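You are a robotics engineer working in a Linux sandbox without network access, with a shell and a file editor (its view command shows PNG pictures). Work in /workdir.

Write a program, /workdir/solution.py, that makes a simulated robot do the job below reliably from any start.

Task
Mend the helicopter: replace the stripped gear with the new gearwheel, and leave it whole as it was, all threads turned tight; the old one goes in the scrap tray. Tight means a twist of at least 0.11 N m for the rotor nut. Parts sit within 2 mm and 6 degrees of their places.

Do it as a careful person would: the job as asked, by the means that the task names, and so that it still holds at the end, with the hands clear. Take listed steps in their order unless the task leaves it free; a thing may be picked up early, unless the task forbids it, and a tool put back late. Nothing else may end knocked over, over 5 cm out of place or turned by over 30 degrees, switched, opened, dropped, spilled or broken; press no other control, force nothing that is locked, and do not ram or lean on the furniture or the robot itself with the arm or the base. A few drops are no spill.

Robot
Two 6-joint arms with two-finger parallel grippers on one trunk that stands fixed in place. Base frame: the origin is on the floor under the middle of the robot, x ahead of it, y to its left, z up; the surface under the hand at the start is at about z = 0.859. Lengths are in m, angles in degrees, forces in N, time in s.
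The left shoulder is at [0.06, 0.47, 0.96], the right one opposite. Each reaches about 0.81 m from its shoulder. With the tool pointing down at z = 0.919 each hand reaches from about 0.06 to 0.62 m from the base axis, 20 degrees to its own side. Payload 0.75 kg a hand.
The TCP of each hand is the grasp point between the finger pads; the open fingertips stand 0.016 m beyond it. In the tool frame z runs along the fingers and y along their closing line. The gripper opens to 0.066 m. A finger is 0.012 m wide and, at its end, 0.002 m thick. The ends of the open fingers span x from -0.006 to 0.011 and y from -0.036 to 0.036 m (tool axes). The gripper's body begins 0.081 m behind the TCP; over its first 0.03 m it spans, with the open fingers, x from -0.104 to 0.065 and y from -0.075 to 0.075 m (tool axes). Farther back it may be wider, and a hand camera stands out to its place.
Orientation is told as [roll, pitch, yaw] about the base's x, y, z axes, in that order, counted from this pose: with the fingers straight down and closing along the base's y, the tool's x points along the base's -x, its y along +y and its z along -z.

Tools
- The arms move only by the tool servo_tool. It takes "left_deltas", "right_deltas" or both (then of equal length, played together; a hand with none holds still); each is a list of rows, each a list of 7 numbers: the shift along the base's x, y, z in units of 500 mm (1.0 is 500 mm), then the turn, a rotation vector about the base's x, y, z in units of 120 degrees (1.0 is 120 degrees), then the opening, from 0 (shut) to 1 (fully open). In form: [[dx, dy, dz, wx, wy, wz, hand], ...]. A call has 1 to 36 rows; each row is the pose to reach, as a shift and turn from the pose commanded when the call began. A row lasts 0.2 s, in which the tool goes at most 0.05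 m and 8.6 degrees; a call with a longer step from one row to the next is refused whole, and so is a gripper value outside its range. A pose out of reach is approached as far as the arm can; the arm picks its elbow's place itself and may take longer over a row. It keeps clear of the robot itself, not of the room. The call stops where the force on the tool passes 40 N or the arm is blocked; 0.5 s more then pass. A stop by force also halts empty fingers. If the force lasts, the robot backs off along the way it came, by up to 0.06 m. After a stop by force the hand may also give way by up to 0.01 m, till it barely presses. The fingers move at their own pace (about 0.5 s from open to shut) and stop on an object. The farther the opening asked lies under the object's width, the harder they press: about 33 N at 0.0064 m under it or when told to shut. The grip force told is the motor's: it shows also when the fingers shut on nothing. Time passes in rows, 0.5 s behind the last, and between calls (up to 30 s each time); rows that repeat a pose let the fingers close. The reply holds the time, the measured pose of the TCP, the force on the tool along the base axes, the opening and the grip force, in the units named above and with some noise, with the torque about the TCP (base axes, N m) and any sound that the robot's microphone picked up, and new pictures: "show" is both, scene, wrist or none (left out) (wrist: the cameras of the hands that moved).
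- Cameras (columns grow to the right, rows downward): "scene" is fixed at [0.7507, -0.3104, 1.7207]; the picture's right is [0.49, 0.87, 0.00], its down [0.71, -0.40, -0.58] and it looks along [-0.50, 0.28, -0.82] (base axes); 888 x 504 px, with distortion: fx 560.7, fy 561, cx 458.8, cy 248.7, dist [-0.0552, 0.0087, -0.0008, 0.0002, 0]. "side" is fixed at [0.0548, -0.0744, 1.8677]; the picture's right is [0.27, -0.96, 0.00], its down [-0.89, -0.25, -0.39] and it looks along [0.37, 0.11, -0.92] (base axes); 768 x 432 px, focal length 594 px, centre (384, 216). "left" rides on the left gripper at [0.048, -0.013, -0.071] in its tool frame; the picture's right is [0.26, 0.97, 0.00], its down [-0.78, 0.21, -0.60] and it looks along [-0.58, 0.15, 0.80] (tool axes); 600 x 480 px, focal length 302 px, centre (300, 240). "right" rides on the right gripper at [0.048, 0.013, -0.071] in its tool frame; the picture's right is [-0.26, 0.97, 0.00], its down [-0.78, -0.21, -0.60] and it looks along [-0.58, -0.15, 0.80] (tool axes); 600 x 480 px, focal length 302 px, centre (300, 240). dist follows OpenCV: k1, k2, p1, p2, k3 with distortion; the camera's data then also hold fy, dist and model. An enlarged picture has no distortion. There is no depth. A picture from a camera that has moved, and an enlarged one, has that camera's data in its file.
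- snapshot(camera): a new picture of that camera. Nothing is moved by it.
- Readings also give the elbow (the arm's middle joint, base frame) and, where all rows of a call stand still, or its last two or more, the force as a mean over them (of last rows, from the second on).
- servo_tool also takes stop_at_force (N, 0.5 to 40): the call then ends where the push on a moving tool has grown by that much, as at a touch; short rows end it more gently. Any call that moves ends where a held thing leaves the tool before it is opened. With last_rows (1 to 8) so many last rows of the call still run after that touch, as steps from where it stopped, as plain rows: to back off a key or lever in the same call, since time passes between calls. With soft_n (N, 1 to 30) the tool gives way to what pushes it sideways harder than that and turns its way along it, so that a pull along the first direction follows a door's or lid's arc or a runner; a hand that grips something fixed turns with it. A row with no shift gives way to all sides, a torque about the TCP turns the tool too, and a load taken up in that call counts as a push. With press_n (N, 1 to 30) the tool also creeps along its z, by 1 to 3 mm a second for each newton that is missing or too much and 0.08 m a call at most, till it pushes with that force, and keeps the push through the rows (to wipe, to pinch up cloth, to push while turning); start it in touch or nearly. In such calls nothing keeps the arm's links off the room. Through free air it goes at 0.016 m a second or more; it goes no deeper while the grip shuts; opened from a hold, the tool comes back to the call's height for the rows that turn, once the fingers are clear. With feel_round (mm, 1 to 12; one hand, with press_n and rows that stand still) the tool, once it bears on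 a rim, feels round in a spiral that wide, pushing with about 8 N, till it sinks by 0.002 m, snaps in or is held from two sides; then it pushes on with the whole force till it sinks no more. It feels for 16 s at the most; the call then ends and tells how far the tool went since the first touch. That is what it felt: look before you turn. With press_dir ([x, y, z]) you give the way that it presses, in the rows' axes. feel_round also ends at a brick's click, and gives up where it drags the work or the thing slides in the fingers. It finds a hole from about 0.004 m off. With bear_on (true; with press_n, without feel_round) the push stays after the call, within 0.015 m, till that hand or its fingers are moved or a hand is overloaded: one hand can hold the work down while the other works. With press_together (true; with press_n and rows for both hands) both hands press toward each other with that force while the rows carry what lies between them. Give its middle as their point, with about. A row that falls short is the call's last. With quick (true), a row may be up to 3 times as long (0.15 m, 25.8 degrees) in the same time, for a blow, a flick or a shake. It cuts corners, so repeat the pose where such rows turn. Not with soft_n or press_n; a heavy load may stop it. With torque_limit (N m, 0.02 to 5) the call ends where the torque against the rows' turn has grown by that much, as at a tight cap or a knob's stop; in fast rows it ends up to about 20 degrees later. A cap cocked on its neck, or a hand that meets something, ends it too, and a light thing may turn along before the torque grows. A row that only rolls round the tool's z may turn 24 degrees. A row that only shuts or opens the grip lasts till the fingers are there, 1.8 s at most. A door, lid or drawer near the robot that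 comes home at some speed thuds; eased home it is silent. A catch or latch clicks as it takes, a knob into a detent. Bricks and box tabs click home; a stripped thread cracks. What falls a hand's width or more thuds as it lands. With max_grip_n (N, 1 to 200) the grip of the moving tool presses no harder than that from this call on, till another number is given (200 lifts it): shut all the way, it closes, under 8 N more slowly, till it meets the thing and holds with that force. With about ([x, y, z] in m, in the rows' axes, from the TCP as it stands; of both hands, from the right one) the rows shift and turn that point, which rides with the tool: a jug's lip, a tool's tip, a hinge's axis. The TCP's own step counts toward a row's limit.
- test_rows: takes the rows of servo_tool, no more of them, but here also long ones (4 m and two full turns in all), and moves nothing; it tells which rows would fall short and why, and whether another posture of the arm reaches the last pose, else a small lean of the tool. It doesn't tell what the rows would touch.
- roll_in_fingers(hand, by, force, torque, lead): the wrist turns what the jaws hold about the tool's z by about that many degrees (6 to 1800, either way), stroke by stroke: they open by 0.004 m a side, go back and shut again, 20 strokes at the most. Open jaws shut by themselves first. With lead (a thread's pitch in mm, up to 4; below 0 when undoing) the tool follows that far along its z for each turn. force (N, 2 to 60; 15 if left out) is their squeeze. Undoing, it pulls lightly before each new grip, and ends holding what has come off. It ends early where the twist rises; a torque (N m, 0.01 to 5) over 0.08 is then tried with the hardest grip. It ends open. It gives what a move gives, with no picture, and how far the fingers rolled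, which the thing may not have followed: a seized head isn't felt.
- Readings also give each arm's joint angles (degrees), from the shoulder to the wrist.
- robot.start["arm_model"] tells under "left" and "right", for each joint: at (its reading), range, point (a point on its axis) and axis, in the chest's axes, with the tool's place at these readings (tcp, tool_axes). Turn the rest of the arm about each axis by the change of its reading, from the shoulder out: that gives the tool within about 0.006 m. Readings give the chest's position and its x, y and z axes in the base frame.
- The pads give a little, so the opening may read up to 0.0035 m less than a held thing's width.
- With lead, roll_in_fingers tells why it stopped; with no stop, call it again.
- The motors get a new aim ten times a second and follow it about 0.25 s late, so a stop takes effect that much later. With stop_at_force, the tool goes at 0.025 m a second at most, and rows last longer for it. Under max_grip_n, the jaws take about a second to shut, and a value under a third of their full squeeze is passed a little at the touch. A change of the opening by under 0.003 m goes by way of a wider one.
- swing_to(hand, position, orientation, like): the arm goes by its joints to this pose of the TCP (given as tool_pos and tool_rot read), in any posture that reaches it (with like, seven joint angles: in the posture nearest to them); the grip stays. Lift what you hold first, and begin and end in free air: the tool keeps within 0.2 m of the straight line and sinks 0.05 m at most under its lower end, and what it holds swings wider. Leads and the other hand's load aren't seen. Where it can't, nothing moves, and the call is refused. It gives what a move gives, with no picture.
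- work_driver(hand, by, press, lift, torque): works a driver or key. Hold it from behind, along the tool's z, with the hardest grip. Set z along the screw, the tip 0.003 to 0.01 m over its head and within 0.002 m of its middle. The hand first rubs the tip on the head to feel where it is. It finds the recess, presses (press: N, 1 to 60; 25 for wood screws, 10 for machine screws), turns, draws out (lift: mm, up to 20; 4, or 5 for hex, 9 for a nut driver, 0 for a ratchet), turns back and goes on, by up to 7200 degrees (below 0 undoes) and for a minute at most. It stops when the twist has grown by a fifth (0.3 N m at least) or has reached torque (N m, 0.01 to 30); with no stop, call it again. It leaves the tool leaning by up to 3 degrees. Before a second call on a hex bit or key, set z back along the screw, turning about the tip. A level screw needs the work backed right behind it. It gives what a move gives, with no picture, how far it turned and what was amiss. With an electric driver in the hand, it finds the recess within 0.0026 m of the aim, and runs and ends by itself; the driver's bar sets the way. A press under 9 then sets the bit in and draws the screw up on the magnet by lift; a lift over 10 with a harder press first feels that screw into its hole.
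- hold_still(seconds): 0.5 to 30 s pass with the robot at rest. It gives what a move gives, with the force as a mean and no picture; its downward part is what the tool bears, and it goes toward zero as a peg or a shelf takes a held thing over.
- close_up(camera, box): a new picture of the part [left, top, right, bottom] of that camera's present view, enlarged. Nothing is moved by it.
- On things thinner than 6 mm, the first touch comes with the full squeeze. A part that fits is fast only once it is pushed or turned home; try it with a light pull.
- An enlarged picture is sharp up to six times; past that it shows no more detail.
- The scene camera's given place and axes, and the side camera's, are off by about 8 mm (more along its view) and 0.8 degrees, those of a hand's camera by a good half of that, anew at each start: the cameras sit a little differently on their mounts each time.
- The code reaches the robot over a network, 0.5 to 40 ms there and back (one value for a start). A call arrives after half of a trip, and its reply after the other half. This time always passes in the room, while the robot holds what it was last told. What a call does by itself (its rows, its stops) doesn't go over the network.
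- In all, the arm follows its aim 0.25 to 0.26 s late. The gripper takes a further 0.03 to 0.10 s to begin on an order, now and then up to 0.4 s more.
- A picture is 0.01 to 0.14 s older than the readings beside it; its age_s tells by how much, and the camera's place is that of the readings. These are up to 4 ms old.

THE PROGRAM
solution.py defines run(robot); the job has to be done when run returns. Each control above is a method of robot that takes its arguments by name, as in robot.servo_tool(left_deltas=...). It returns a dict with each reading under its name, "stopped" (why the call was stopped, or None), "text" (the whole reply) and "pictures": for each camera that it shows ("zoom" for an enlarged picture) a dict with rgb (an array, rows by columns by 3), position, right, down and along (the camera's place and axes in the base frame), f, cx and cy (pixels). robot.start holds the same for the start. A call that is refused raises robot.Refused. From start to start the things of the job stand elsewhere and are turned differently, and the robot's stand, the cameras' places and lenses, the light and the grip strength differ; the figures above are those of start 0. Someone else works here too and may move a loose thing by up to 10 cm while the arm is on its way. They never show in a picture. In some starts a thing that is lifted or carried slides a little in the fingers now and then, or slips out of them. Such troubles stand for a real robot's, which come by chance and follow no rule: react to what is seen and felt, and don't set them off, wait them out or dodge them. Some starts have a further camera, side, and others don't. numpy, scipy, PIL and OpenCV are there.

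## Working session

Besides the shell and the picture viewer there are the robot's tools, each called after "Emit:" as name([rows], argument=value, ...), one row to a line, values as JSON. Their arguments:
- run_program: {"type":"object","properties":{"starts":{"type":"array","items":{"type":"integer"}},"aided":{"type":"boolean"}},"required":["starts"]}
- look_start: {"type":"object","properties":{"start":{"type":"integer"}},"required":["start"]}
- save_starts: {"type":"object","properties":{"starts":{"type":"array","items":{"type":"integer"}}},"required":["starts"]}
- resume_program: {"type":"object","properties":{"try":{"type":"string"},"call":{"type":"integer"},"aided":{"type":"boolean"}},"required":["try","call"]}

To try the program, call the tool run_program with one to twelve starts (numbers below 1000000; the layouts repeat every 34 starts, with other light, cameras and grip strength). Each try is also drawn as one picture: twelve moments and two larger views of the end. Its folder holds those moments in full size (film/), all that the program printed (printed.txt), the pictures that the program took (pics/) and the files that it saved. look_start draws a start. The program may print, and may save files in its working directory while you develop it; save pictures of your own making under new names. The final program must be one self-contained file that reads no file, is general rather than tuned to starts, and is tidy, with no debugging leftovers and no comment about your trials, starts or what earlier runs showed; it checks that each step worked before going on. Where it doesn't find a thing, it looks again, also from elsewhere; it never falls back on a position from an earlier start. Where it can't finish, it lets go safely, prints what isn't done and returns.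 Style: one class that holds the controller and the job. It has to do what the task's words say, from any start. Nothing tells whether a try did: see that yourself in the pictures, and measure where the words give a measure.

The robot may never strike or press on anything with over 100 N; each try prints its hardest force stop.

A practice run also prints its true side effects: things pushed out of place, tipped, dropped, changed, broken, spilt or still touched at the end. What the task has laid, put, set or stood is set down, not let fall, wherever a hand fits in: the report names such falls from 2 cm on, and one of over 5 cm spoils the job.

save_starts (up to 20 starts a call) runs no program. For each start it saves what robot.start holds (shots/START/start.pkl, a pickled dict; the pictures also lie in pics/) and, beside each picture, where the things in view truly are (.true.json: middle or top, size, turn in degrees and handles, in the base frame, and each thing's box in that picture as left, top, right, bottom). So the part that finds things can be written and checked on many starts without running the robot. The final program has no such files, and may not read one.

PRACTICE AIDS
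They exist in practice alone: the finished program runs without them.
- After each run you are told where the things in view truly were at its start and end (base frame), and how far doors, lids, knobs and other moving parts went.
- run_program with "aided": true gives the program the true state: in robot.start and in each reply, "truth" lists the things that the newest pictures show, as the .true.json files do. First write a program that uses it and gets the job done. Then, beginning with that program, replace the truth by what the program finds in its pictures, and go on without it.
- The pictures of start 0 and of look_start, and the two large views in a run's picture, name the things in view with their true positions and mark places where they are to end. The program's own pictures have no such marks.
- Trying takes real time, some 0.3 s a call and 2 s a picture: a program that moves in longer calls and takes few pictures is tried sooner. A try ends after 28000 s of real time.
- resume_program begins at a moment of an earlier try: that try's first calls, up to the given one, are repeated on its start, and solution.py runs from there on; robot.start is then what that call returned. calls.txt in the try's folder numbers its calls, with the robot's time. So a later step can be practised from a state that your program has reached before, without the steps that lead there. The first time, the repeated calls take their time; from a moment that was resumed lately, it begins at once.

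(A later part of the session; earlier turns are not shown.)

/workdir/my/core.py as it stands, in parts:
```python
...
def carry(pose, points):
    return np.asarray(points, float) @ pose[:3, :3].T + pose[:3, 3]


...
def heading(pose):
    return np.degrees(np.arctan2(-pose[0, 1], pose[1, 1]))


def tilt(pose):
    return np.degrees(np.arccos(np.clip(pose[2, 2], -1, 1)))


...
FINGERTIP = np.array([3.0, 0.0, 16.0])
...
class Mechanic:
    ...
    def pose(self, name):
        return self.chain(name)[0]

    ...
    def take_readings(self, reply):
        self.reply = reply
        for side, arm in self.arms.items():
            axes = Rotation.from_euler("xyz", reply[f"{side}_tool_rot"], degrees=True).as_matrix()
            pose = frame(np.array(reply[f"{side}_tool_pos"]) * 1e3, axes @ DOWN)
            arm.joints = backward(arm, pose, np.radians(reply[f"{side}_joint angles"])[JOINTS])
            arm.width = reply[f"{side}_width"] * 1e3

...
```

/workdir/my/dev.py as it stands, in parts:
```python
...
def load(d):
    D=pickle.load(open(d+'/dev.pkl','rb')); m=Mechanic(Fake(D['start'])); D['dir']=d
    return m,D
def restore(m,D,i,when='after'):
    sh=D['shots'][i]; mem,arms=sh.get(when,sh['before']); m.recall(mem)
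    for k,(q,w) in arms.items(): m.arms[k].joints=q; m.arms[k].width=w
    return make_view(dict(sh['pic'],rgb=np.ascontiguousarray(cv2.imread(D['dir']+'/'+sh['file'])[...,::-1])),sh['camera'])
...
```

Emit:
run_program(starts=[0,2,31,19,5,32], aided=true)

```text
start 0: the program ran to its end; ended at 457 s after 210 calls; force stops 0; side effects: none; picture: runs/014_start0/film.png
truly, at the start (base frame, m): gearwheel middle [0.348, 0.279, 0.876], turned -93.0 degrees; bearing bridge middle [0.448, 0.12, 0.945], turned -90.0 degrees; swashplate middle [0.448, 0.12, 0.961], turned -90.0 degrees; rotor head middle [0.448, 0.12, 0.985], turned -90.0 degrees; rotor nut middle [0.448, 0.12, 1.006], turned -90.0 degrees; stripped gear middle [0.448, 0.12, 0.928], turned -90.0 degrees; scrap tray top [0.413, -0.265, 0.872], turned -90.0 degrees; model helicopter middle [0.448, 0.042, 0.938], turned -90.0 degrees; scrap tray middle [0.413, -0.265, 0.881], turned -90.0 degrees; nut driver middle [0.605, 0.27, 0.877], turned 180.0 degrees; brass wool ball middle [0.62, -0.04, 0.888], turned -90.0 degrees
truly, at the end (base frame, m): gearwheel middle [0.348, 0.279, 0.876], turned -93.0 degrees; bearing bridge middle [0.443, 0.121, 0.945], turned -88.0 degrees; swashplate middle [0.443, 0.121, 0.961], turned -94.0 degrees; rotor head middle [0.443, 0.121, 0.985], turned -179.0 degrees; rotor nut middle [0.525, 0.34, 0.874], turned -19.0 degrees; stripped gear middle [0.443, 0.122, 0.928], turned -88.0 degrees; scrap tray top [0.413, -0.265, 0.872], turned -90.0 degrees; model helicopter middle [0.446, 0.044, 0.938], turned -88.0 degrees; nut driver middle [0.605, 0.27, 0.877], turned 180.0 degrees; speed controller board middle [0.64, 0.14, 0.882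], turned -90.0 degrees; flight battery middle [0.665, 0.341, 0.883], turned 91.0 degrees; pitch stick middle [0.768, 0.306, 0.928], turned to -0.0 degrees (shut 0.0, open 27.0); solder reel middle [0.7, 0.045, 0.88], turned -90.0 degrees; brass wool ball middle [0.62, -0.04, 0.888], turned -90.0 degrees; blue battery plus lead middle [0.653, 0.437, 0.872]; blue battery minus lead middle [0.661, 0.437, 0.872]
truly, parts that move: pitch stick turns from 0 (shut) to 27 (open) degrees: -0 at the start, -0 to -0 on the way, -0 at the end; roll gimbal turns from 0 (shut) to 25 (open) degrees: 0 at the start, 0 to 0 on the way, 0 at the end; tape measure hook slides from 0 (shut) to 50 (open) mm: -0 at the start, -0 to -0 on the way, -0 at the end; rear left motor turns from 0 (shut) to 360 (open) degrees: -0 at the start, -0 to -0 on the way, -0 at the end; temperature dial turns from 0 (shut) to 240 (open) degrees: 0 at the start, 0 to 0 on the way, 0 at the end; throttle stick turns from -27 (shut) to 27 (open) degrees: -27 at the start, -27 to -27 on the way, -27 at the end; transmitter power switch turns from -12 (shut) to 12 (open) degrees: -12 at the start, -12 to -12 on the way, -12 at the end
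144 MISHAP undo_nut  the helicopter was not where it had been
Trying again: the helicopter was not where it had been.
162 MISHAP lay_aside rotor head the helicopter was not where it had been
Trying again: the helicopter was not where it had been.
172 MISHAP lay_aside rotor head the helicopter was not where it had been
Trying again: the helicopter was not where it had been.
179 MISHAP lay_aside rotor head the helicopter was not where it had been
Trying again: the helicopter was not where it had been.
189 MISHAP lay_aside rotor head the helicopter was not where it had been
Trying again: the helicopter was not where it had been.
201 MISHAP lay_aside rotor head the helicopter was not where it had been
Trying again: the helicopter was not where it had been.
210 MISHAP lay_aside rotor head the helicopter was not where it had been
Trying again: the helicopter was not where it had been.
Stopped: it went wrong again and again. Not done: lay the rotor head aside; lay the swashplate aside; lay the bridge aside; lay the old gear aside; bring the right hand; put the old gear in the scrap tray; mount the new gear; mount the bridge; mount the swashplate; mount the rotor head.

start 2: the program ran to its end; ended at 642 s after 392 calls; force stops 0; side effects: none; picture: runs/014_start2/film.png
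truly, at the start (base frame, m): gearwheel middle [0.278, 0.238, 0.876], turned 64.0 degrees; bearing bridge middle [0.398, 0.07, 0.945], turned -90.0 degrees; swashplate middle [0.398, 0.07, 0.961], turned -90.0 degrees; rotor head middle [0.398, 0.07, 0.985], turned -90.0 degrees; rotor nut middle [0.398, 0.07, 1.006], turned -90.0 degrees; stripped gear middle [0.398, 0.07, 0.928], turned -90.0 degrees; scrap tray top [0.363, -0.315, 0.872], turned -90.0 degrees; model helicopter middle [0.398, -0.008, 0.938], turned -90.0 degrees; scrap tray middle [0.363, -0.315, 0.881], turned -90.0 degrees; brass wool ball middle [0.57, -0.09, 0.888], turned -90.0 degrees; nut driver middle [0.555, 0.22, 0.877], turned 180.0 degrees; speed controller board middle [0.59, 0.09, 0.882], turned -90.0 degrees
truly, at the end (base frame, m): gearwheel middle [0.389, 0.082, 0.928], turned 92.0 degrees; bearing bridge middle [0.389, 0.082, 0.945], turned -88.0 degrees; swashplate middle [0.389, 0.082, 0.961], turned -88.0 degrees; rotor head middle [0.389, 0.082, 0.985], turned -89.0 degrees; rotor nut middle [0.481, 0.3, 0.874], turned 28.0 degrees; stripped gear middle [0.366, -0.319, 0.88], turned -151.0 degrees; scrap tray top [0.363, -0.315, 0.872], turned -90.0 degrees; model helicopter middle [0.391, 0.004, 0.938], turned -88.0 degrees; speed controller board middle [0.59, 0.09, 0.882], turned -90.0 degrees; nut driver middle [0.555, 0.22, 0.877], turned 180.0 degrees; brass wool ball middle [0.57, -0.09, 0.888], turned -90.0 degrees; solder reel middle [0.65, -0.005, 0.88], turned -90.0 degrees; flight battery middle [0.615, 0.291, 0.883], turned 91.0 degrees; soldering iron stand middle [0.635, -0.09, 0.889], turned -90.0 degrees; soldering iron middle [0.649, -0.09, 0.907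], turned -90.0 degrees; temperature dial middle [0.761, 0.056, 0.948], turned to 0.0 degrees (shut 0.0, open 240.0)
truly, parts that move: tape measure hook slides from 0 (shut) to 50 (open) mm: -0 at the start, -0 to -0 on the way, -0 at the end; pitch stick turns from 0 (shut) to 27 (open) degrees: -0 at the start, -0 to -0 on the way, -0 at the end; roll gimbal turns from 0 (shut) to 25 (open) degrees: 0 at the start, 0 to 0 on the way, 0 at the end; drone battery socket turns from 0 (shut) to 25 (open) degrees: -0 at the start, -0 to -0 on the way, -0 at the end; rear left motor turns from 0 (shut) to 360 (open) degrees: -0 at the start, -0 to -0 on the way, -0 at the end; temperature dial turns from 0 (shut) to 240 (open) degrees: 0 at the start, 0 to 0 on the way, 0 at the end; throttle stick turns from -27 (shut) to 27 (open) degrees: -27 at the start, -27 to -27 on the way, -27 at the end; transmitter power switch turns from -12 (shut) to 12 (open) degrees: -12 at the start, -12 to -12 on the way, -12 at the end
The helicopter is mended.

start 31: the program ran to its end; ended at 707 s after 406 calls; force stops 0; side effects: none; picture: runs/014_start31/film.png
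truly, at the start (base frame, m): gearwheel middle [0.597, 0.212, 0.876], turned 62.0 degrees; bearing bridge middle [0.498, 0.22, 0.945], turned -90.0 degrees; swashplate middle [0.498, 0.22, 0.961], turned -90.0 degrees; rotor head middle [0.498, 0.22, 0.985], turned -90.0 degrees; rotor nut middle [0.498, 0.22, 1.006], turned -90.0 degrees; stripped gear middle [0.498, 0.22, 0.928], turned -90.0 degrees; scrap tray top [0.463, -0.165, 0.872], turned -90.0 degrees; model helicopter middle [0.498, 0.142, 0.938], turned -90.0 degrees; scrap tray middle [0.463, -0.165, 0.881], turned -90.0 degrees
truly, at the end (base frame, m): gearwheel middle [0.495, 0.222, 0.928], turned 152.0 degrees; bearing bridge middle [0.494, 0.222, 0.945], turned -88.0 degrees; swashplate middle [0.495, 0.222, 0.961], turned -88.0 degrees; rotor head middle [0.494, 0.222, 0.985], turned -85.0 degrees; rotor nut middle [0.574, 0.458, 0.874], turned -35.0 degrees; stripped gear middle [0.465, -0.164, 0.88], turned -150.0 degrees; scrap tray top [0.463, -0.165, 0.872], turned -90.0 degrees; model helicopter middle [0.497, 0.144, 0.938], turned -88.0 degrees; speed controller board middle [0.69, 0.24, 0.882], turned -90.0 degrees; brass wool ball middle [0.67, 0.06, 0.888], turned -90.0 degrees; nut driver middle [0.655, 0.37, 0.877], turned 180.0 degrees; solder reel middle [0.75, 0.145, 0.88], turned -90.0 degrees; soldering iron stand middle [0.735, 0.06, 0.889], turned -90.0 degrees; soldering iron middle [0.749, 0.06, 0.907], turned -90.0 degrees; flight battery middle [0.715, 0.441, 0.883], turned 91.0 degrees; temperature dial middle [0.861, 0.206, 0.948], turned to 0.0 degrees (shut 0.0, open 240.0)
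truly, parts that move: temperature dial turns from 0 (shut) to 240 (open) degrees: 0 at the start, 0 to 0 on the way, 0 at the end; pitch stick turns from 0 (shut) to 27 (open) degrees: -0 at the start, -0 to -0 on the way, -0 at the end; tape measure hook slides from 0 (shut) to 50 (open) mm: -0 at the start, -0 to -0 on the way, -0 at the end; roll gimbal turns from 0 (shut) to 25 (open) degrees: 0 at the start, 0 to 0 on the way, 0 at the end; transmitter power switch turns from -12 (shut) to 12 (open) degrees: -12 at the start, -12 to -12 on the way, -12 at the end; throttle stick turns from -27 (shut) to 27 (open) degrees: -27 at the start, -27 to -27 on the way, -27 at the end; fume fan switch turns from -12 (shut) to 12 (open) degrees: -12 at the start, -12 to -12 on the way, -12 at the end; fan rotor turns from 0 (shut) to 360 (open) degrees: 0 at the start, 0 to 0 on the way, 0 at the end
182 MISHAP lay_aside swashplate the swashplate slipped out of the fingers
Trying again: the swashplate slipped out of the fingers.
214 MISHAP lay_aside bridge the helicopter was not where it had been
Trying again: the helicopter was not where it had been.
The helicopter is mended.

start 19: the program ran to its end; ended at 631 s after 382 calls; force stops 0; side effects: none; picture: runs/014_start19/film.png
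truly, at the start (base frame, m): gearwheel middle [0.285, 0.194, 0.876], turned 55.0 degrees; bearing bridge middle [0.398, 0.17, 0.945], turned -90.0 degrees; swashplate middle [0.398, 0.17, 0.961], turned -90.0 degrees; rotor head middle [0.398, 0.17, 0.985], turned -90.0 degrees; rotor nut middle [0.398, 0.17, 1.006], turned -90.0 degrees; stripped gear middle [0.398, 0.17, 0.928], turned -90.0 degrees; scrap tray top [0.363, -0.215, 0.872], turned -90.0 degrees; model helicopter middle [0.398, 0.092, 0.938], turned -90.0 degrees; scrap tray middle [0.363, -0.215, 0.881], turned -90.0 degrees; nut driver middle [0.555, 0.32, 0.877], turned 180.0 degrees; speed controller board middle [0.59, 0.19, 0.882], turned -90.0 degrees; flight battery middle [0.615, 0.391, 0.883], turned 91.0 degrees
truly, at the end (base frame, m): gearwheel middle [0.387, 0.176, 0.928], turned 89.0 degrees; bearing bridge middle [0.387, 0.176, 0.945], turned -91.0 degrees; swashplate middle [0.387, 0.175, 0.961], turned -91.0 degrees; rotor head middle [0.387, 0.176, 0.985], turned -91.0 degrees; rotor nut middle [0.48, 0.406, 0.874], turned 9.0 degrees; stripped gear middle [0.364, -0.213, 0.88], turned -90.0 degrees; scrap tray top [0.363, -0.215, 0.872], turned -90.0 degrees; model helicopter middle [0.386, 0.098, 0.938], turned -91.0 degrees; speed controller board middle [0.59, 0.19, 0.882], turned -90.0 degrees; brass wool ball middle [0.57, 0.01, 0.888], turned -90.0 degrees; nut driver middle [0.555, 0.32, 0.877], turned 180.0 degrees; solder reel middle [0.65, 0.095, 0.88], turned -90.0 degrees; soldering iron stand middle [0.635, 0.01, 0.889], turned -90.0 degrees; flight battery middle [0.615, 0.391, 0.883], turned 91.0 degrees; soldering iron middle [0.649, 0.01, 0.907], turned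 -90.0 degrees; temperature dial middle [0.761, 0.156, 0.948], turned to 0.0 degrees (shut 0.0, open 240.0)
truly, parts that move: pitch stick turns from 0 (shut) to 27 (open) degrees: -0 at the start, -0 to -0 on the way, -0 at the end; roll gimbal turns from 0 (shut) to 25 (open) degrees: 0 at the start, 0 to 0 on the way, 0 at the end; tape measure hook slides from 0 (shut) to 50 (open) mm: -0 at the start, -0 to -0 on the way, -0 at the end; temperature dial turns from 0 (shut) to 240 (open) degrees: 0 at the start, 0 to 0 on the way, 0 at the end; throttle stick turns from -27 (shut) to 27 (open) degrees: -27 at the start, -27 to -27 on the way, -27 at the end; transmitter power switch turns from -12 (shut) to 12 (open) degrees: -12 at the start, -12 to -12 on the way, -12 at the end; stop button slides from 0 (shut) to 2 (open) mm: -0 at the start, -0 to -0 on the way, -0 at the end; yaw gimbal turns from 0 (shut) to 25 (open) degrees: 0 at the start, 0 to 0 on the way, 0 at the end
The helicopter is mended.

start 5: the program ran to its end; ended at 631 s after 387 calls; force stops 0; side effects: none; picture: runs/014_start5/film.png
truly, at the start (base frame, m): gearwheel middle [0.441, 0.499, 0.876], turned -55.0 degrees; bearing bridge middle [0.448, 0.27, 0.945], turned -90.0 degrees; swashplate middle [0.448, 0.27, 0.961], turned -90.0 degrees; rotor head middle [0.448, 0.27, 0.985], turned -90.0 degrees; rotor nut middle [0.448, 0.27, 1.006], turned -90.0 degrees; stripped gear middle [0.448, 0.27, 0.928], turned -90.0 degrees; scrap tray top [0.413, -0.115, 0.872], turned -90.0 degrees; model helicopter middle [0.448, 0.192, 0.938], turned -90.0 degrees; nut driver middle [0.605, 0.42, 0.877], turned 180.0 degrees; speed controller board middle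 [0.64, 0.29, 0.882], turned -90.0 degrees; flight battery middle [0.665, 0.491, 0.883], turned 91.0 degrees; blue battery plus lead middle [0.653, 0.587, 0.872]; blue battery minus lead middle [0.661, 0.587, 0.872]
truly, at the end (base frame, m): gearwheel middle [0.449, 0.263, 0.928], turned -91.0 degrees; bearing bridge middle [0.449, 0.263, 0.945], turned -89.0 degrees; swashplate middle [0.449, 0.263, 0.961], turned -89.0 degrees; rotor head middle [0.449, 0.263, 0.985], turned -90.0 degrees; rotor nut middle [0.54, 0.486, 0.874], turned -17.0 degrees; stripped gear middle [0.413, -0.117, 0.88], turned -149.0 degrees; scrap tray top [0.413, -0.115, 0.872], turned -90.0 degrees; model helicopter middle [0.449, 0.185, 0.938], turned -90.0 degrees; speed controller board middle [0.64, 0.29, 0.882], turned -90.0 degrees; brass wool ball middle [0.62, 0.11, 0.888], turned -90.0 degrees; nut driver middle [0.605, 0.42, 0.877], turned 180.0 degrees; solder reel middle [0.7, 0.195, 0.88], turned -90.0 degrees; soldering iron stand middle [0.685, 0.11, 0.889], turned -90.0 degrees; soldering iron middle [0.699, 0.11, 0.907], turned -90.0 degrees; flight battery middle [0.665, 0.491, 0.883], turned 91.0 degrees; temperature dial middle [0.811, 0.256, 0.948], turned to 0.0 degrees (shut 0.0, open 240.0)
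truly, parts that move: temperature dial turns from 0 (shut) to 240 (open) degrees: 0 at the start, 0 to 0 on the way, 0 at the end; pitch stick turns from 0 (shut) to 27 (open) degrees: -0 at the start, -0 to -0 on the way, -0 at the end; tape measure hook slides from 0 (shut) to 50 (open) mm: -0 at the start, -0 to -0 on the way, -0 at the end; throttle stick turns from -27 (shut) to 27 (open) degrees: -27 at the start, -27 to -27 on the way, -27 at the end; roll gimbal turns from 0 (shut) to 25 (open) degrees: 0 at the start, 0 to 0 on the way, 0 at the end; transmitter power switch turns from -12 (shut) to 12 (open) degrees: -12 at the start, -12 to -12 on the way, -12 at the end; fume fan switch turns from -12 (shut) to 12 (open) degrees: -12 at the start, -12 to -12 on the way, -12 at the end; fan rotor turns from 0 (shut) to 360 (open) degrees: 0 at the start, 0 to 0 on the way, 0 at the end
The helicopter is mended.

start 32: the program ran to its end; ended at 149 s after 73 calls; force stops 5, the hardest at 55 N; side effects: heli body was pushed out of place; picture: runs/014_start32/film.png
truly, at the start (base frame, m): gearwheel middle [0.404, 0.316, 0.876], turned 99.0 degrees; bearing bridge middle [0.448, 0.12, 0.945], turned -90.0 degrees; swashplate middle [0.448, 0.12, 0.961], turned -90.0 degrees; rotor head middle [0.448, 0.12, 0.985], turned -90.0 degrees; rotor nut middle [0.448, 0.12, 1.006], turned -90.0 degrees; stripped gear middle [0.448, 0.12, 0.928], turned -90.0 degrees; scrap tray top [0.413, -0.265, 0.872], turned -90.0 degrees; model helicopter middle [0.448, 0.042, 0.938], turned -90.0 degrees; scrap tray middle [0.413, -0.265, 0.881], turned -90.0 degrees; brass wool ball middle [0.62, -0.04, 0.888], turned -90.0 degrees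; nut driver middle [0.605, 0.27, 0.877], turned 180.0 degrees; speed controller board middle [0.64, 0.14, 0.882], turned -90.0 degrees
truly, at the end (base frame, m): gearwheel middle [0.404, 0.316, 0.876], turned 99.0 degrees; bearing bridge middle [0.408, 0.044, 0.945], turned -98.0 degrees; swashplate middle [0.408, 0.044, 0.961], turned -98.0 degrees; rotor head middle [0.408, 0.044, 0.985], turned -98.0 degrees; rotor nut middle [0.408, 0.044, 1.006], turned -108.0 degrees; stripped gear middle [0.408, 0.044, 0.928], turned -98.0 degrees; scrap tray top [0.408, -0.298, 0.872], turned -95.0 degrees; model helicopter middle [0.398, -0.033, 0.938], turned -98.0 degrees; brass wool ball middle [0.62, -0.04, 0.888], turned -90.0 degrees; speed controller board middle [0.64, 0.14, 0.882], turned -90.0 degrees; solder reel middle [0.7, 0.045, 0.88], turned -90.0 degrees; soldering iron stand middle [0.685, -0.04, 0.889], turned -90.0 degrees; nut driver middle [0.605, 0.27, 0.877], turned 180.0 degrees; soldering iron middle [0.699, -0.04, 0.907], turned -90.0 degrees; scrap tray middle [0.408, -0.298, 0.881], turned -95.0 degrees; flight battery middle [0.665, 0.341, 0.883], turned 91.0 degrees
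truly, parts that move: pitch stick turns from 0 (shut) to 27 (open) degrees: -0 at the start, -0 to -0 on the way, -0 at the end; roll gimbal turns from 0 (shut) to 25 (open) degrees: 0 at the start, 0 to 0 on the way, 0 at the end; tape measure hook slides from 0 (shut) to 50 (open) mm: -0 at the start, -0 to -0 on the way, -0 at the end; rear left motor turns from 0 (shut) to 360 (open) degrees: -0 at the start, -0 to -0 on the way, -0 at the end; throttle stick turns from -27 (shut) to 27 (open) degrees: -27 at the start, -27 to -27 on the way, -27 at the end; temperature dial turns from 0 (shut) to 240 (open) degrees: 0 at the start, 0 to 0 on the way, 0 at the end; soldering station switch turns from -12 (shut) to 12 (open) degrees: -12 at the start, -12 to -12 on the way, -12 at the end
49 MISHAP undo_nut  the helicopter was not where it had been
Trying again: the helicopter was not where it had been.
53 MISHAP undo_nut  the left arm stopped: stopped in row 6 (left hand): the force on the tool passed its limit at 40 N (the readings are from after the stop); the commanded pose is now the measured one
Trying again: the left arm stopped: stopped in row 6 (left hand): the force on the tool passed its limit at 40 N (the readings are from after the stop); the commanded pose is now the measured one.
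56 MISHAP undo_nut  the left arm stopped: stopped in row 5 (left hand): the force on the tool passed its limit at 40 N (the readings are from after the stop); the commanded pose is now the measured one
Trying again: the left arm stopped: stopped in row 5 (left hand): the force on the tool passed its limit at 40 N (the readings are from after the stop); the commanded pose is now the measured one.
59 MISHAP undo_nut  the left arm stopped: stopped in row 5 (left hand): the force on the tool passed its limit at 43 N (the readings are from after the stop); the commanded pose is now the measured one
Trying again: the left arm stopped: stopped in row 5 (left hand): the force on the tool passed its limit at 43 N (the readings are from after the stop); the commanded pose is now the measured one.
66 MISHAP undo_nut  the left arm stopped: stopped in row 15 (left hand): the force on the tool passed its limit at 55 N (the readings are from after the stop); the commanded pose is now the measured one
Trying again: the left arm stopped: stopped in row 15 (left hand): the force on the tool passed its limit at 55 N (the readings are from after the stop); the commanded pose is now the measured one.
73 MISHAP undo_nut  the left arm stopped: stopped in row 17 (left hand): the force on the tool passed its limit at 47 N (the readings are from after the stop); the commanded pose is now the measured one
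Trying again: the left arm stopped: stopped in row 17 (left hand): the force on the tool passed its limit at 47 N (the readings are from after the stop); the commanded pose is now the measured one.
Stopped: it went wrong again and again. Not done: undo the nut; lay the nut aside; lay the rotor head aside; lay the swashplate aside; lay the bridge aside; lay the old gear aside; bring the right hand; put the old gear in the scrap tray; mount the new gear; mount the bridge; mount the swashplate; mount the rotor head.
```

```bash
cd /workdir && cut -c1-200 runs/014_start32/trace.txt | head -50; python3 my/dev.py runs/014_start32 5 'range(1,26)'
```

```text
0 STEP get_ready  t=0
5 fingers 0.76
7   see#2 helicopter in None True [0.22, 0.57] [442.1 114.5 867.9] h 1.1 t 0.0 [0.448, 0.042, 0.938] -90.0 0
9   see#3 helicopter in None True [0.53] [442.  114.7 867.9] h -0.3 t 0.0 [0.448, 0.042, 0.938] -90.0 0
12   see#4 helicopter in None True [0.49] [441.8 114.5 868. ] h -0.3 t 0.0 [0.448, 0.042, 0.938] -90.0 0
14   see#5 helicopter in None True [0.57] [442.1 114.7 868. ] h -0.2 t 0.0 [0.448, 0.042, 0.938] -90.0 0
29   see#12 new gear in None False [0.22, 0.21, 0.21, 0.2, 0.16] [626. -46. 868.] h 27.1 t 0.0 [0.404, 0.316, 0.876] 99.0 0
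31   see#13 new gear in None False [0.18, 0.24, 0.11, 0.19, 0.12] [626. -46. 868.] h 27.1 t 0.0 [0.404, 0.316, 0.876] 99.0 0
33   see#14 new gear in None False [0.21, 0.22, 0.18, 0.11, 0.13] [626. -46. 868.] h 27.1 t 0.0 [0.404, 0.316, 0.876] 99.0 0
38   see#16 new gear in None False [0.2, 0.2, 0.19, 0.22, 0.14] [626. -46. 868.] h 27.1 t 0.0 [0.404, 0.316, 0.876] 99.0 0
40   see#17 new gear in None True [0.06, 0.67] [402.4 307.6 867.6] h 67.6 t 0.0 [0.404, 0.316, 0.876] 99.0 0
40 STEP undo_nut  t=81
44   see#18 helicopter in None True [0.13, 0.54] [445.2  83.1 868.5] h -0.6 t 0.0 [0.45, 0.011, 0.938] -90.0 0
44   see#18 nut in helicopter True [0.68] [ -0.    0.  131.8] h 0.0 t 0.0 [0.45, 0.089, 1.006] -90.0 0
46   see#19 helicopter in None False [0.09, 0.18] [445.2  83.  868.5] h -0.6 t 0.0 [0.445, -0.02, 0.938] -90.0 0
49   see#20 helicopter in None True [0.12, 0.56] [439.6  52.2 868.5] h 0.0 t 0.1 [0.445, -0.021, 0.938] -90.0 0
49 MISHAP undo_nut  the helicopter was not where it had been
52 STOPPED stopped in row 6 (left hand): the force on the tool passed its limit at 40 N (the readings are from after the stop); the commanded pose is now the measured one
53 MISHAP undo_nut  the left arm stopped: stopped in row 6 (left hand): the force on the tool passed its limit at 40 N (the readings are from after the stop); the commanded pose is now the measured on
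55 STOPPED stopped in row 5 (left hand): the force on the tool passed its limit at 40 N (the readings are from after the stop); the commanded pose is now the measured one
56 MISHAP undo_nut  the left arm stopped: stopped in row 5 (left hand): the force on the tool passed its limit at 40 N (the readings are from after the stop); the commanded pose is now the measured on
58 STOPPED stopped in row 5 (left hand): the force on the tool passed its limit at 43 N (the readings are from after the stop); the commanded pose is now the measured one
59 MISHAP undo_nut  the left arm stopped: stopped in row 5 (left hand): the force on the tool passed its limit at 43 N (the readings are from after the stop); the commanded pose is now the measured on
62   see#21 helicopter in None True [0.05, 0.53] [448.2  38.3 868.5] h -3.5 t 0.1 [0.447, -0.036, 0.938] -93.0 0
62   see#21 nut in helicopter True [0.56] [ -0.1   0.  131.9] h 0.0 t 0.1 [0.451, 0.042, 1.006] -104.0 0
64   see#22 helicopter in None True [0.06, 0.53] [422.   48.1 868.5] h -5.3 t 0.1 [0.419, -0.025, 0.938] -95.0 0
64   see#22 nut in helicopter True [0.59] [ -0.1  -0.  131.7] h 0.0 t 0.1 [0.426, 0.053, 1.006] -105.0 0
65 STOPPED stopped in row 15 (left hand): the force on the tool passed its limit at 55 N (the readings are from after the stop); the commanded pose is now the measured one
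66 MISHAP undo_nut  the left arm stopped: stopped in row 15 (left hand): the force on the tool passed its limit at 55 N (the readings are from after the stop); the commanded pose is now the measured o
69   see#23 helicopter in None True [0.23, 0.53] [422.7  38.9 868.5] h -6.2 t 0.1 [0.418, -0.034, 0.938] -96.0 0
69   see#23 nut in helicopter True [0.62] [ -0.1  -0.  131.7] h 0.0 t 0.1 [0.426, 0.043, 1.006] -106.0 0
71   see#24 helicopter in None True [0.09, 0.53] [407.6  43.3 868.6] h -7.5 t 0.1 [0.402, -0.029, 0.938] -97.0 0
71   see#24 nut in helicopter True [0.59] [ -0.1  -0.  131.5] h 0.0 t 0.2 [0.412, 0.048, 1.006] -107.0 0
72 STOPPED stopped in row 17 (left hand): the force on the tool passed its limit at 47 N (the readings are from after the stop); the commanded pose is now the measured one
73 MISHAP undo_nut  the left arm stopped: stopped in row 17 (left hand): the force on the tool passed its limit at 47 N (the readings are from after the stop); the commanded pose is now the measured o
25
```

View /workdir/my/m.png

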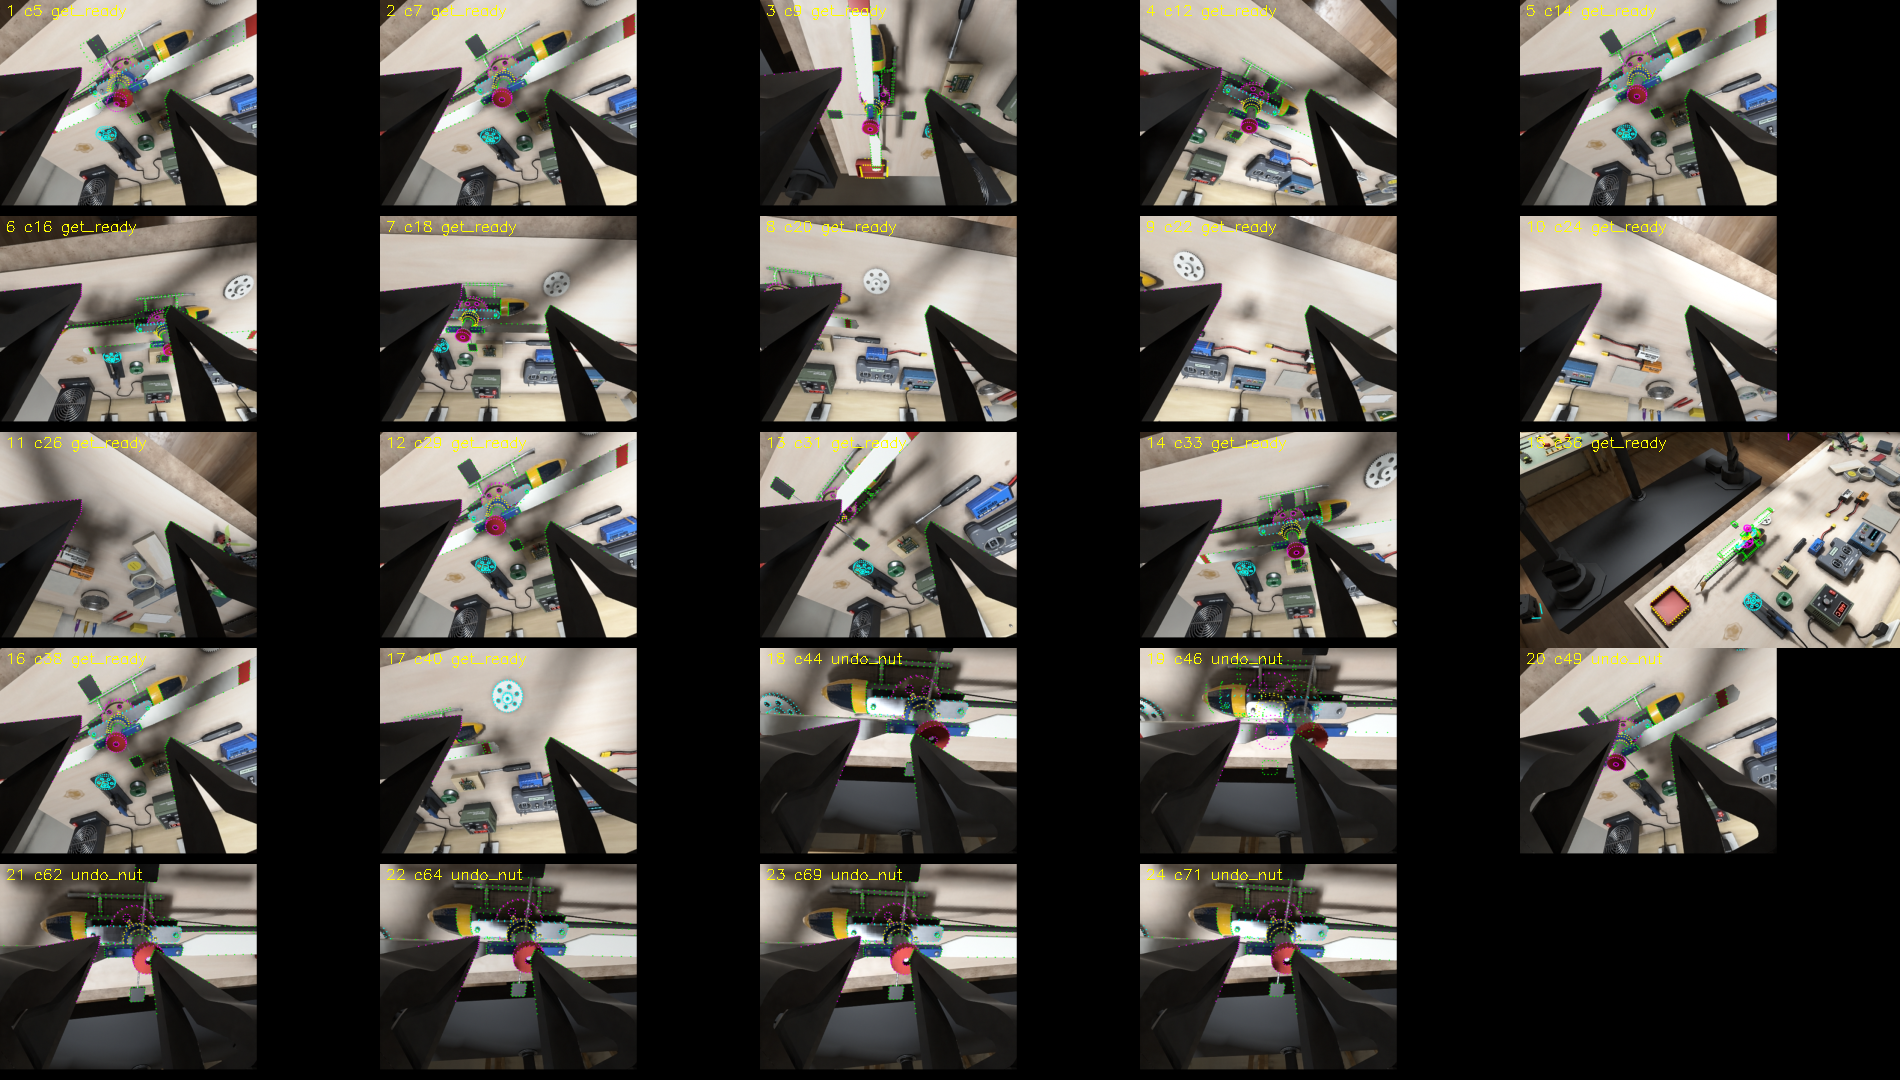

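```bash
cd /workdir && cat > my/tips.py <<'E'
from dev import *
m,D=load(sys.argv[1]); a,b=int(sys.argv[2]),int(sys.argv[3]); side=sys.argv[4] if len(sys.argv)>4 else 'left'
for n,name,k,r in D['log']:
    if a<=n<=b and name not in('snapshot','close_up'):
        i=max([j for j,s in enumerate(D['shots']) if s['n']<=n]+[0]); restore(m,D,i); m.take_readings(r); T=m.pose(side)
        H=m.pose('helicopter') if 'helicopter' in m.nodes else np.eye(4)
        print(n,name,len(k.get(side+'_deltas',[])),'tip',carry(inv(H)@T,FINGERTIP).round(1),'h %.1f tilt %.1f'%(heading(T),180-tilt(T)),'q',np.degrees(m.arms[side].joints).round(1),'F',r[side+'_wrist_force'],'Tz',r[side+'_wrist_torque'][2],'w %.1f'%m.arms[side].width)
print(np.degrees(m.arms[side].offset))
E
python3 my/tips.py runs/014_start32 1 56; python3 - <<'E'
import pickle,numpy as np,glob
for d in sorted(glob.glob('/workdir/runs/014_*')):
    for f in sorted(glob.glob(d+'/ckpt*.pkl'),key=lambda f:int(f.split('ckpt')[1][:-4]))[1:3]:
        x=pickle.load(open(f,'rb'))[0]; a=x['arms']['left']; print(f[14:],np.degrees(a.sag).round(2),np.degrees(a.offset).round(2))
E
```

```text
1 swing_to 0 tip [ 288.8  201.9 1125. ] h -0.1 tilt 1.1 q [ 49.2   2.1  71.8  -0.  107.3  49.1] F [0.1, -0.7, 0.5] Tz -0.02 w 65.8
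2 swing_to 0 tip [ 295.3  579.2 1127.6] h 24.9 tilt 1.0 q [-24.9 -15.7  90.5   0.  106.2   0. ] F [5.9, 2.6, 4.7] Tz 0.12 w 65.8
4 servo_tool 20 tip [ 410.   148.2 1063.4] h -42.8 tilt 0.3 q [ 42.6  27.3  47.2   0.1 105.8  -0.2] F [-9.1, 8.5, -6.6] Tz 0.1 w 65.8
6 servo_tool 2 tip [-40.8  38.3 195.8] h -42.4 tilt 0.9 q [ 42.7  28.2  45.7  -0.3 107.    0.1] F [-9.1, 9.6, -6.2] Tz -0.1 w 65.8
8 servo_tool 10 tip [ 26.8 106.4 198.4] h -102.3 tilt 0.1 q [ 32.   27.   47.5  -2.6 105.1 -70.4] F [8.8, -6.0, 3.6] Tz 0.1 w 65.8
10 servo_tool 18 tip [-97.5 -23.  199.5] h 9.6 tilt 0.1 q [ 52.9  26.3  48.5  -2.3 104.9  63.8] F [-7.1, 11.3, -7.3] Tz -0.11 w 65.8
11 servo_tool 1 tip [-104.8  -30.9  199.4] h 16.2 tilt 0.4 q [ 54.1  27.   47.2  -2.2 105.6  71.7] F [-7.1, 11.4, -7.3] Tz -0.1 w 65.8
13 servo_tool 10 tip [-34.6  33.5 199.8] h -42.6 tilt 0.2 q [ 43.1  27.   47.2  -2.5 105.3   1.7] F [-9.4, 8.0, -7.1] Tz 0.11 w 65.8
15 servo_tool 8 tip [-153.4  -64.5  216.1] h -21.4 tilt 0.2 q [ 61.5  30.1  38.7  -2.4 110.9  41.3] F [-5.8, 12.0, -8.1] Tz -0.1 w 65.8
17 servo_tool 8 tip [-116.1   77.2  221.8] h -14.0 tilt 0.4 q [46.2  6.2 73.8 -2.3 99.1 33.5] F [5.5, -6.7, 4.4] Tz 0.06 w 65.8
19 servo_tool 7 tip [-115.6  214.7  223.3] h -7.2 tilt 0.9 q [ 27.8 -10.3  92.6  -2.4  96.3  21.8] F [5.7, -3.0, 3.5] Tz 0.06 w 65.8
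21 servo_tool 7 tip [-118.9  356.3  220.9] h 0.2 tilt 0.2 q [ -0.2 -16.8  99.3  -2.2  96.8   1.3] F [5.6, -0.9, 3.7] Tz 0.06 w 65.8
23 servo_tool 7 tip [-115.6  496.5  215.8] h 6.8 tilt 0.4 q [-27.4  -9.3  93.   -2.4  96.1 -19.3] F [-5.5, -3.9, -4.0] Tz 0.1 w 65.8
25 servo_tool 7 tip [-117.   633.6  215.1] h 14.2 tilt 0.8 q [-45.8   7.1  73.8  -2.3  99.3 -30.3] F [-6.3, -6.3, -5.6] Tz 0.08 w 65.8
27 servo_tool 20 tip [-53.9 196.1 202.9] h -27.1 tilt 0.5 q [25.9  2.5 82.2 -2.1 95.4  0.1] F [-6.3, 4.3, -4.1] Tz -0.11 w 65.8
28 servo_tool 7 tip [-31.1  33.  197.7] h -42.4 tilt 0.5 q [ 42.7  28.3  45.5  -2.3 106.2   1.6] F [-10.1, 8.9, -5.8] Tz 0.11 w 65.8
30 servo_tool 5 tip [ 23.4 101.  197.2] h -58.0 tilt 0.2 q [ 32.5  28.4  45.3  -2.6 105.9 -24.2] F [-13.0, 6.5, -6.8] Tz 0.06 w 65.8
32 servo_tool 8 tip [-93.9 -23.7 196.4] h -26.9 tilt 0.2 q [ 52.8  27.1  47.7  -2.2 104.5  27.2] F [-7.9, 11.8, -6.6] Tz -0.08 w 65.8
34 servo_tool 20 tip [-148.9  418.2  258.6] h 20.2 tilt 0.1 q [-14.9 -19.2  94.   -2.5 104.7   6.6] F [-5.2, -2.4, -5.2] Tz 0.11 w 65.8
35 servo_tool 2 tip [-154.   464.7  263.3] h 24.9 tilt 0.2 q [-25.4 -17.   91.1  -2.3 105.1   0.8] F [-3.9, -3.0, -5.9] Tz 0.11 w 65.8
37 servo_tool 20 tip [-31.4  31.5 195.8] h -42.1 tilt 0.7 q [ 42.9  28.6  45.3  -2.3 106.3   2. ] F [-8.7, 9.5, -5.9] Tz 0.1 w 65.8
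39 servo_tool 9 tip [-68.  201.2 202.3] h -26.1 tilt 0.7 q [26.3 -1.3 86.8 -2.4 93.3  1.5] F [6.6, -4.3, 3.6] Tz 0.09 w 65.8
41 servo_tool 4 tip [-67.8 200.9 204.7] h -26.5 tilt 1.2 q [26.3 -1.4 87.  -2.4 93.1  1.4] F [6.6, -4.9, 3.3] Tz 0.07 w 41.1
42 servo_tool 17 tip [-20.7  67.1 154.7] h -137.7 tilt 0.9 q [ 38.8  21.8  64.9  -1.7  93.8 -97.1] F [-5.0, 4.3, -0.9] Tz 0.1 w 41.1
43 servo_tool 8 tip [  5.9   3.2 147.1] h 167.3 tilt 0.7 q [  42.5   38.8   37.8   -2.2  104.  -148.4] F [-10.6, 10.0, -4.7] Tz 0.07 w 40.7
45 servo_tool 5 tip [  1.4   4.6 144.5] h 165.7 tilt 0.3 q [  45.3   50.    16.5   -2.7  113.3 -147.7] F [-5.4, 7.3, -1.5] Tz -0.1 w 40.7
47 servo_tool 17 tip [-34.8  33.8 179.8] h -86.2 tilt 0.4 q [ 45.8  33.   41.1  -2.5 105.9 -39.1] F [11.5, -10.8, 6.2] Tz -0.12 w 40.9
48 servo_tool 6 tip [-49.9  45.5 195.9] h -45.6 tilt 0.3 q [ 45.9  28.2  46.   -2.6 105.6   1.6] F [9.2, -7.7, 3.6] Tz -0.09 w 40.9
50 servo_tool 4 tip [-44.2  77.2 195.9] h -45.3 tilt 0.2 q [ 45.9  28.1  46.1  -2.6 105.5   1.8] F [10.7, -10.5, 5.8] Tz -0.1 w 40.9
51 servo_tool 17 tip [ -6.   22.3 144.7] h -155.9 tilt 1.9 q [  47.3   44.    28.1   -2.6  105.5 -107.4] F [4.2, -2.8, 15.5] Tz 0.07 w 40.3
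52 servo_tool 6 tip [ 14.    5.8 144. ] h 166.4 tilt 7.5 q [  47.    45.5   25.8   -2.8  100.7 -145.2] F [10.9, -11.0, 7.4] Tz -0.04 w 40.4
53 hold_still 0 tip [ 11.8   7.8 145.4] h 166.5 tilt 6.8 q [  47.    45.6   25.3   -2.8  101.7 -145.1] F [-9.7, 9.5, -4.7] Tz 0.01 w 39.5
54 servo_tool 4 tip [ 11.8   8.  146.5] h 166.5 tilt 6.9 q [  47.    45.6   25.1   -2.8  101.9 -145.2] F [-4.2, 5.0, -1.5] Tz 0.02 w 40.3
55 servo_tool 5 tip [ 15.1   4.1 144. ] h 163.3 tilt 8.2 q [  47.    45.1   26.7   -2.7   99.6 -148.3] F [4.3, -3.2, 1.3] Tz -0.05 w 40.0
56 hold_still 0 tip [ 15.8   4.  147.5] h 163.3 tilt 8.1 q [  47.    46.6   23.    -2.8  101.8 -148.3] F [-9.4, 10.5, -4.5] Tz -0.05 w 39.7
[-0.32  0.02 -0.48  2.43  0.95 -1.62]
014_start0/ckpt28.pkl [ 0.04  0.86  0.58  0.2  -0.02  0.1 ] [ 0.01 -0.06 -0.3  -0.93  1.49  3.4 ]
014_start0/ckpt144.pkl [ 0.06  1.35  0.57 -0.05  0.18  0.04] [-0.2   0.39 -0.75 -0.92  1.83  3.49]
014_start19/ckpt28.pkl [-0.11  0.87  0.62 -0.23 -0.03  0.02] [-0.46 -0.4  -0.28  2.96  0.9  -0.68]
014_start19/ckpt133.pkl [ 0.05  0.96  0.61 -0.06 -0.17 -0.14] [-0.5  -0.23 -0.13  3.36  0.86 -0.94]
014_start2/ckpt30.pkl [ 0.    0.6   0.93  0.16 -0.17  0.04] [ 0.74 -0.2  -0.3   0.73  0.67  0.91]
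014_start2/ckpt143.pkl [ 0.04  1.52  0.14 -0.01  0.15 -0.07] [ 0.71  0.   -0.43  0.98  0.75  0.78]
014_start31/ckpt29.pkl [ 0.21  0.72  0.66  0.15 -0.09  0.17] [ 0.81 -0.21 -0.07 -1.26 -0.49 -0.34]
014_start31/ckpt134.pkl [ 0.06  1.06  0.83  0.06 -0.08 -0.06] [ 0.88 -0.05 -0.06 -1.29 -0.53 -0.45]
014_start32/ckpt40.pkl [ 0.08  0.63  0.7  -0.18  0.   -0.07] [ 0.12 -0.29 -0.47  2.36  0.85 -1.59]
014_start5/ckpt27.pkl [-0.23  0.61  0.57 -0.21  0.14 -0.17] [ 0.82 -0.45  0.02  2.72  2.1  -0.43]
014_start5/ckpt140.pkl [ 0.12  0.95  0.65 -0.05 -0.12 -0.02] [ 0.58 -0.29  0.06  2.8   2.16 -0.62]
```

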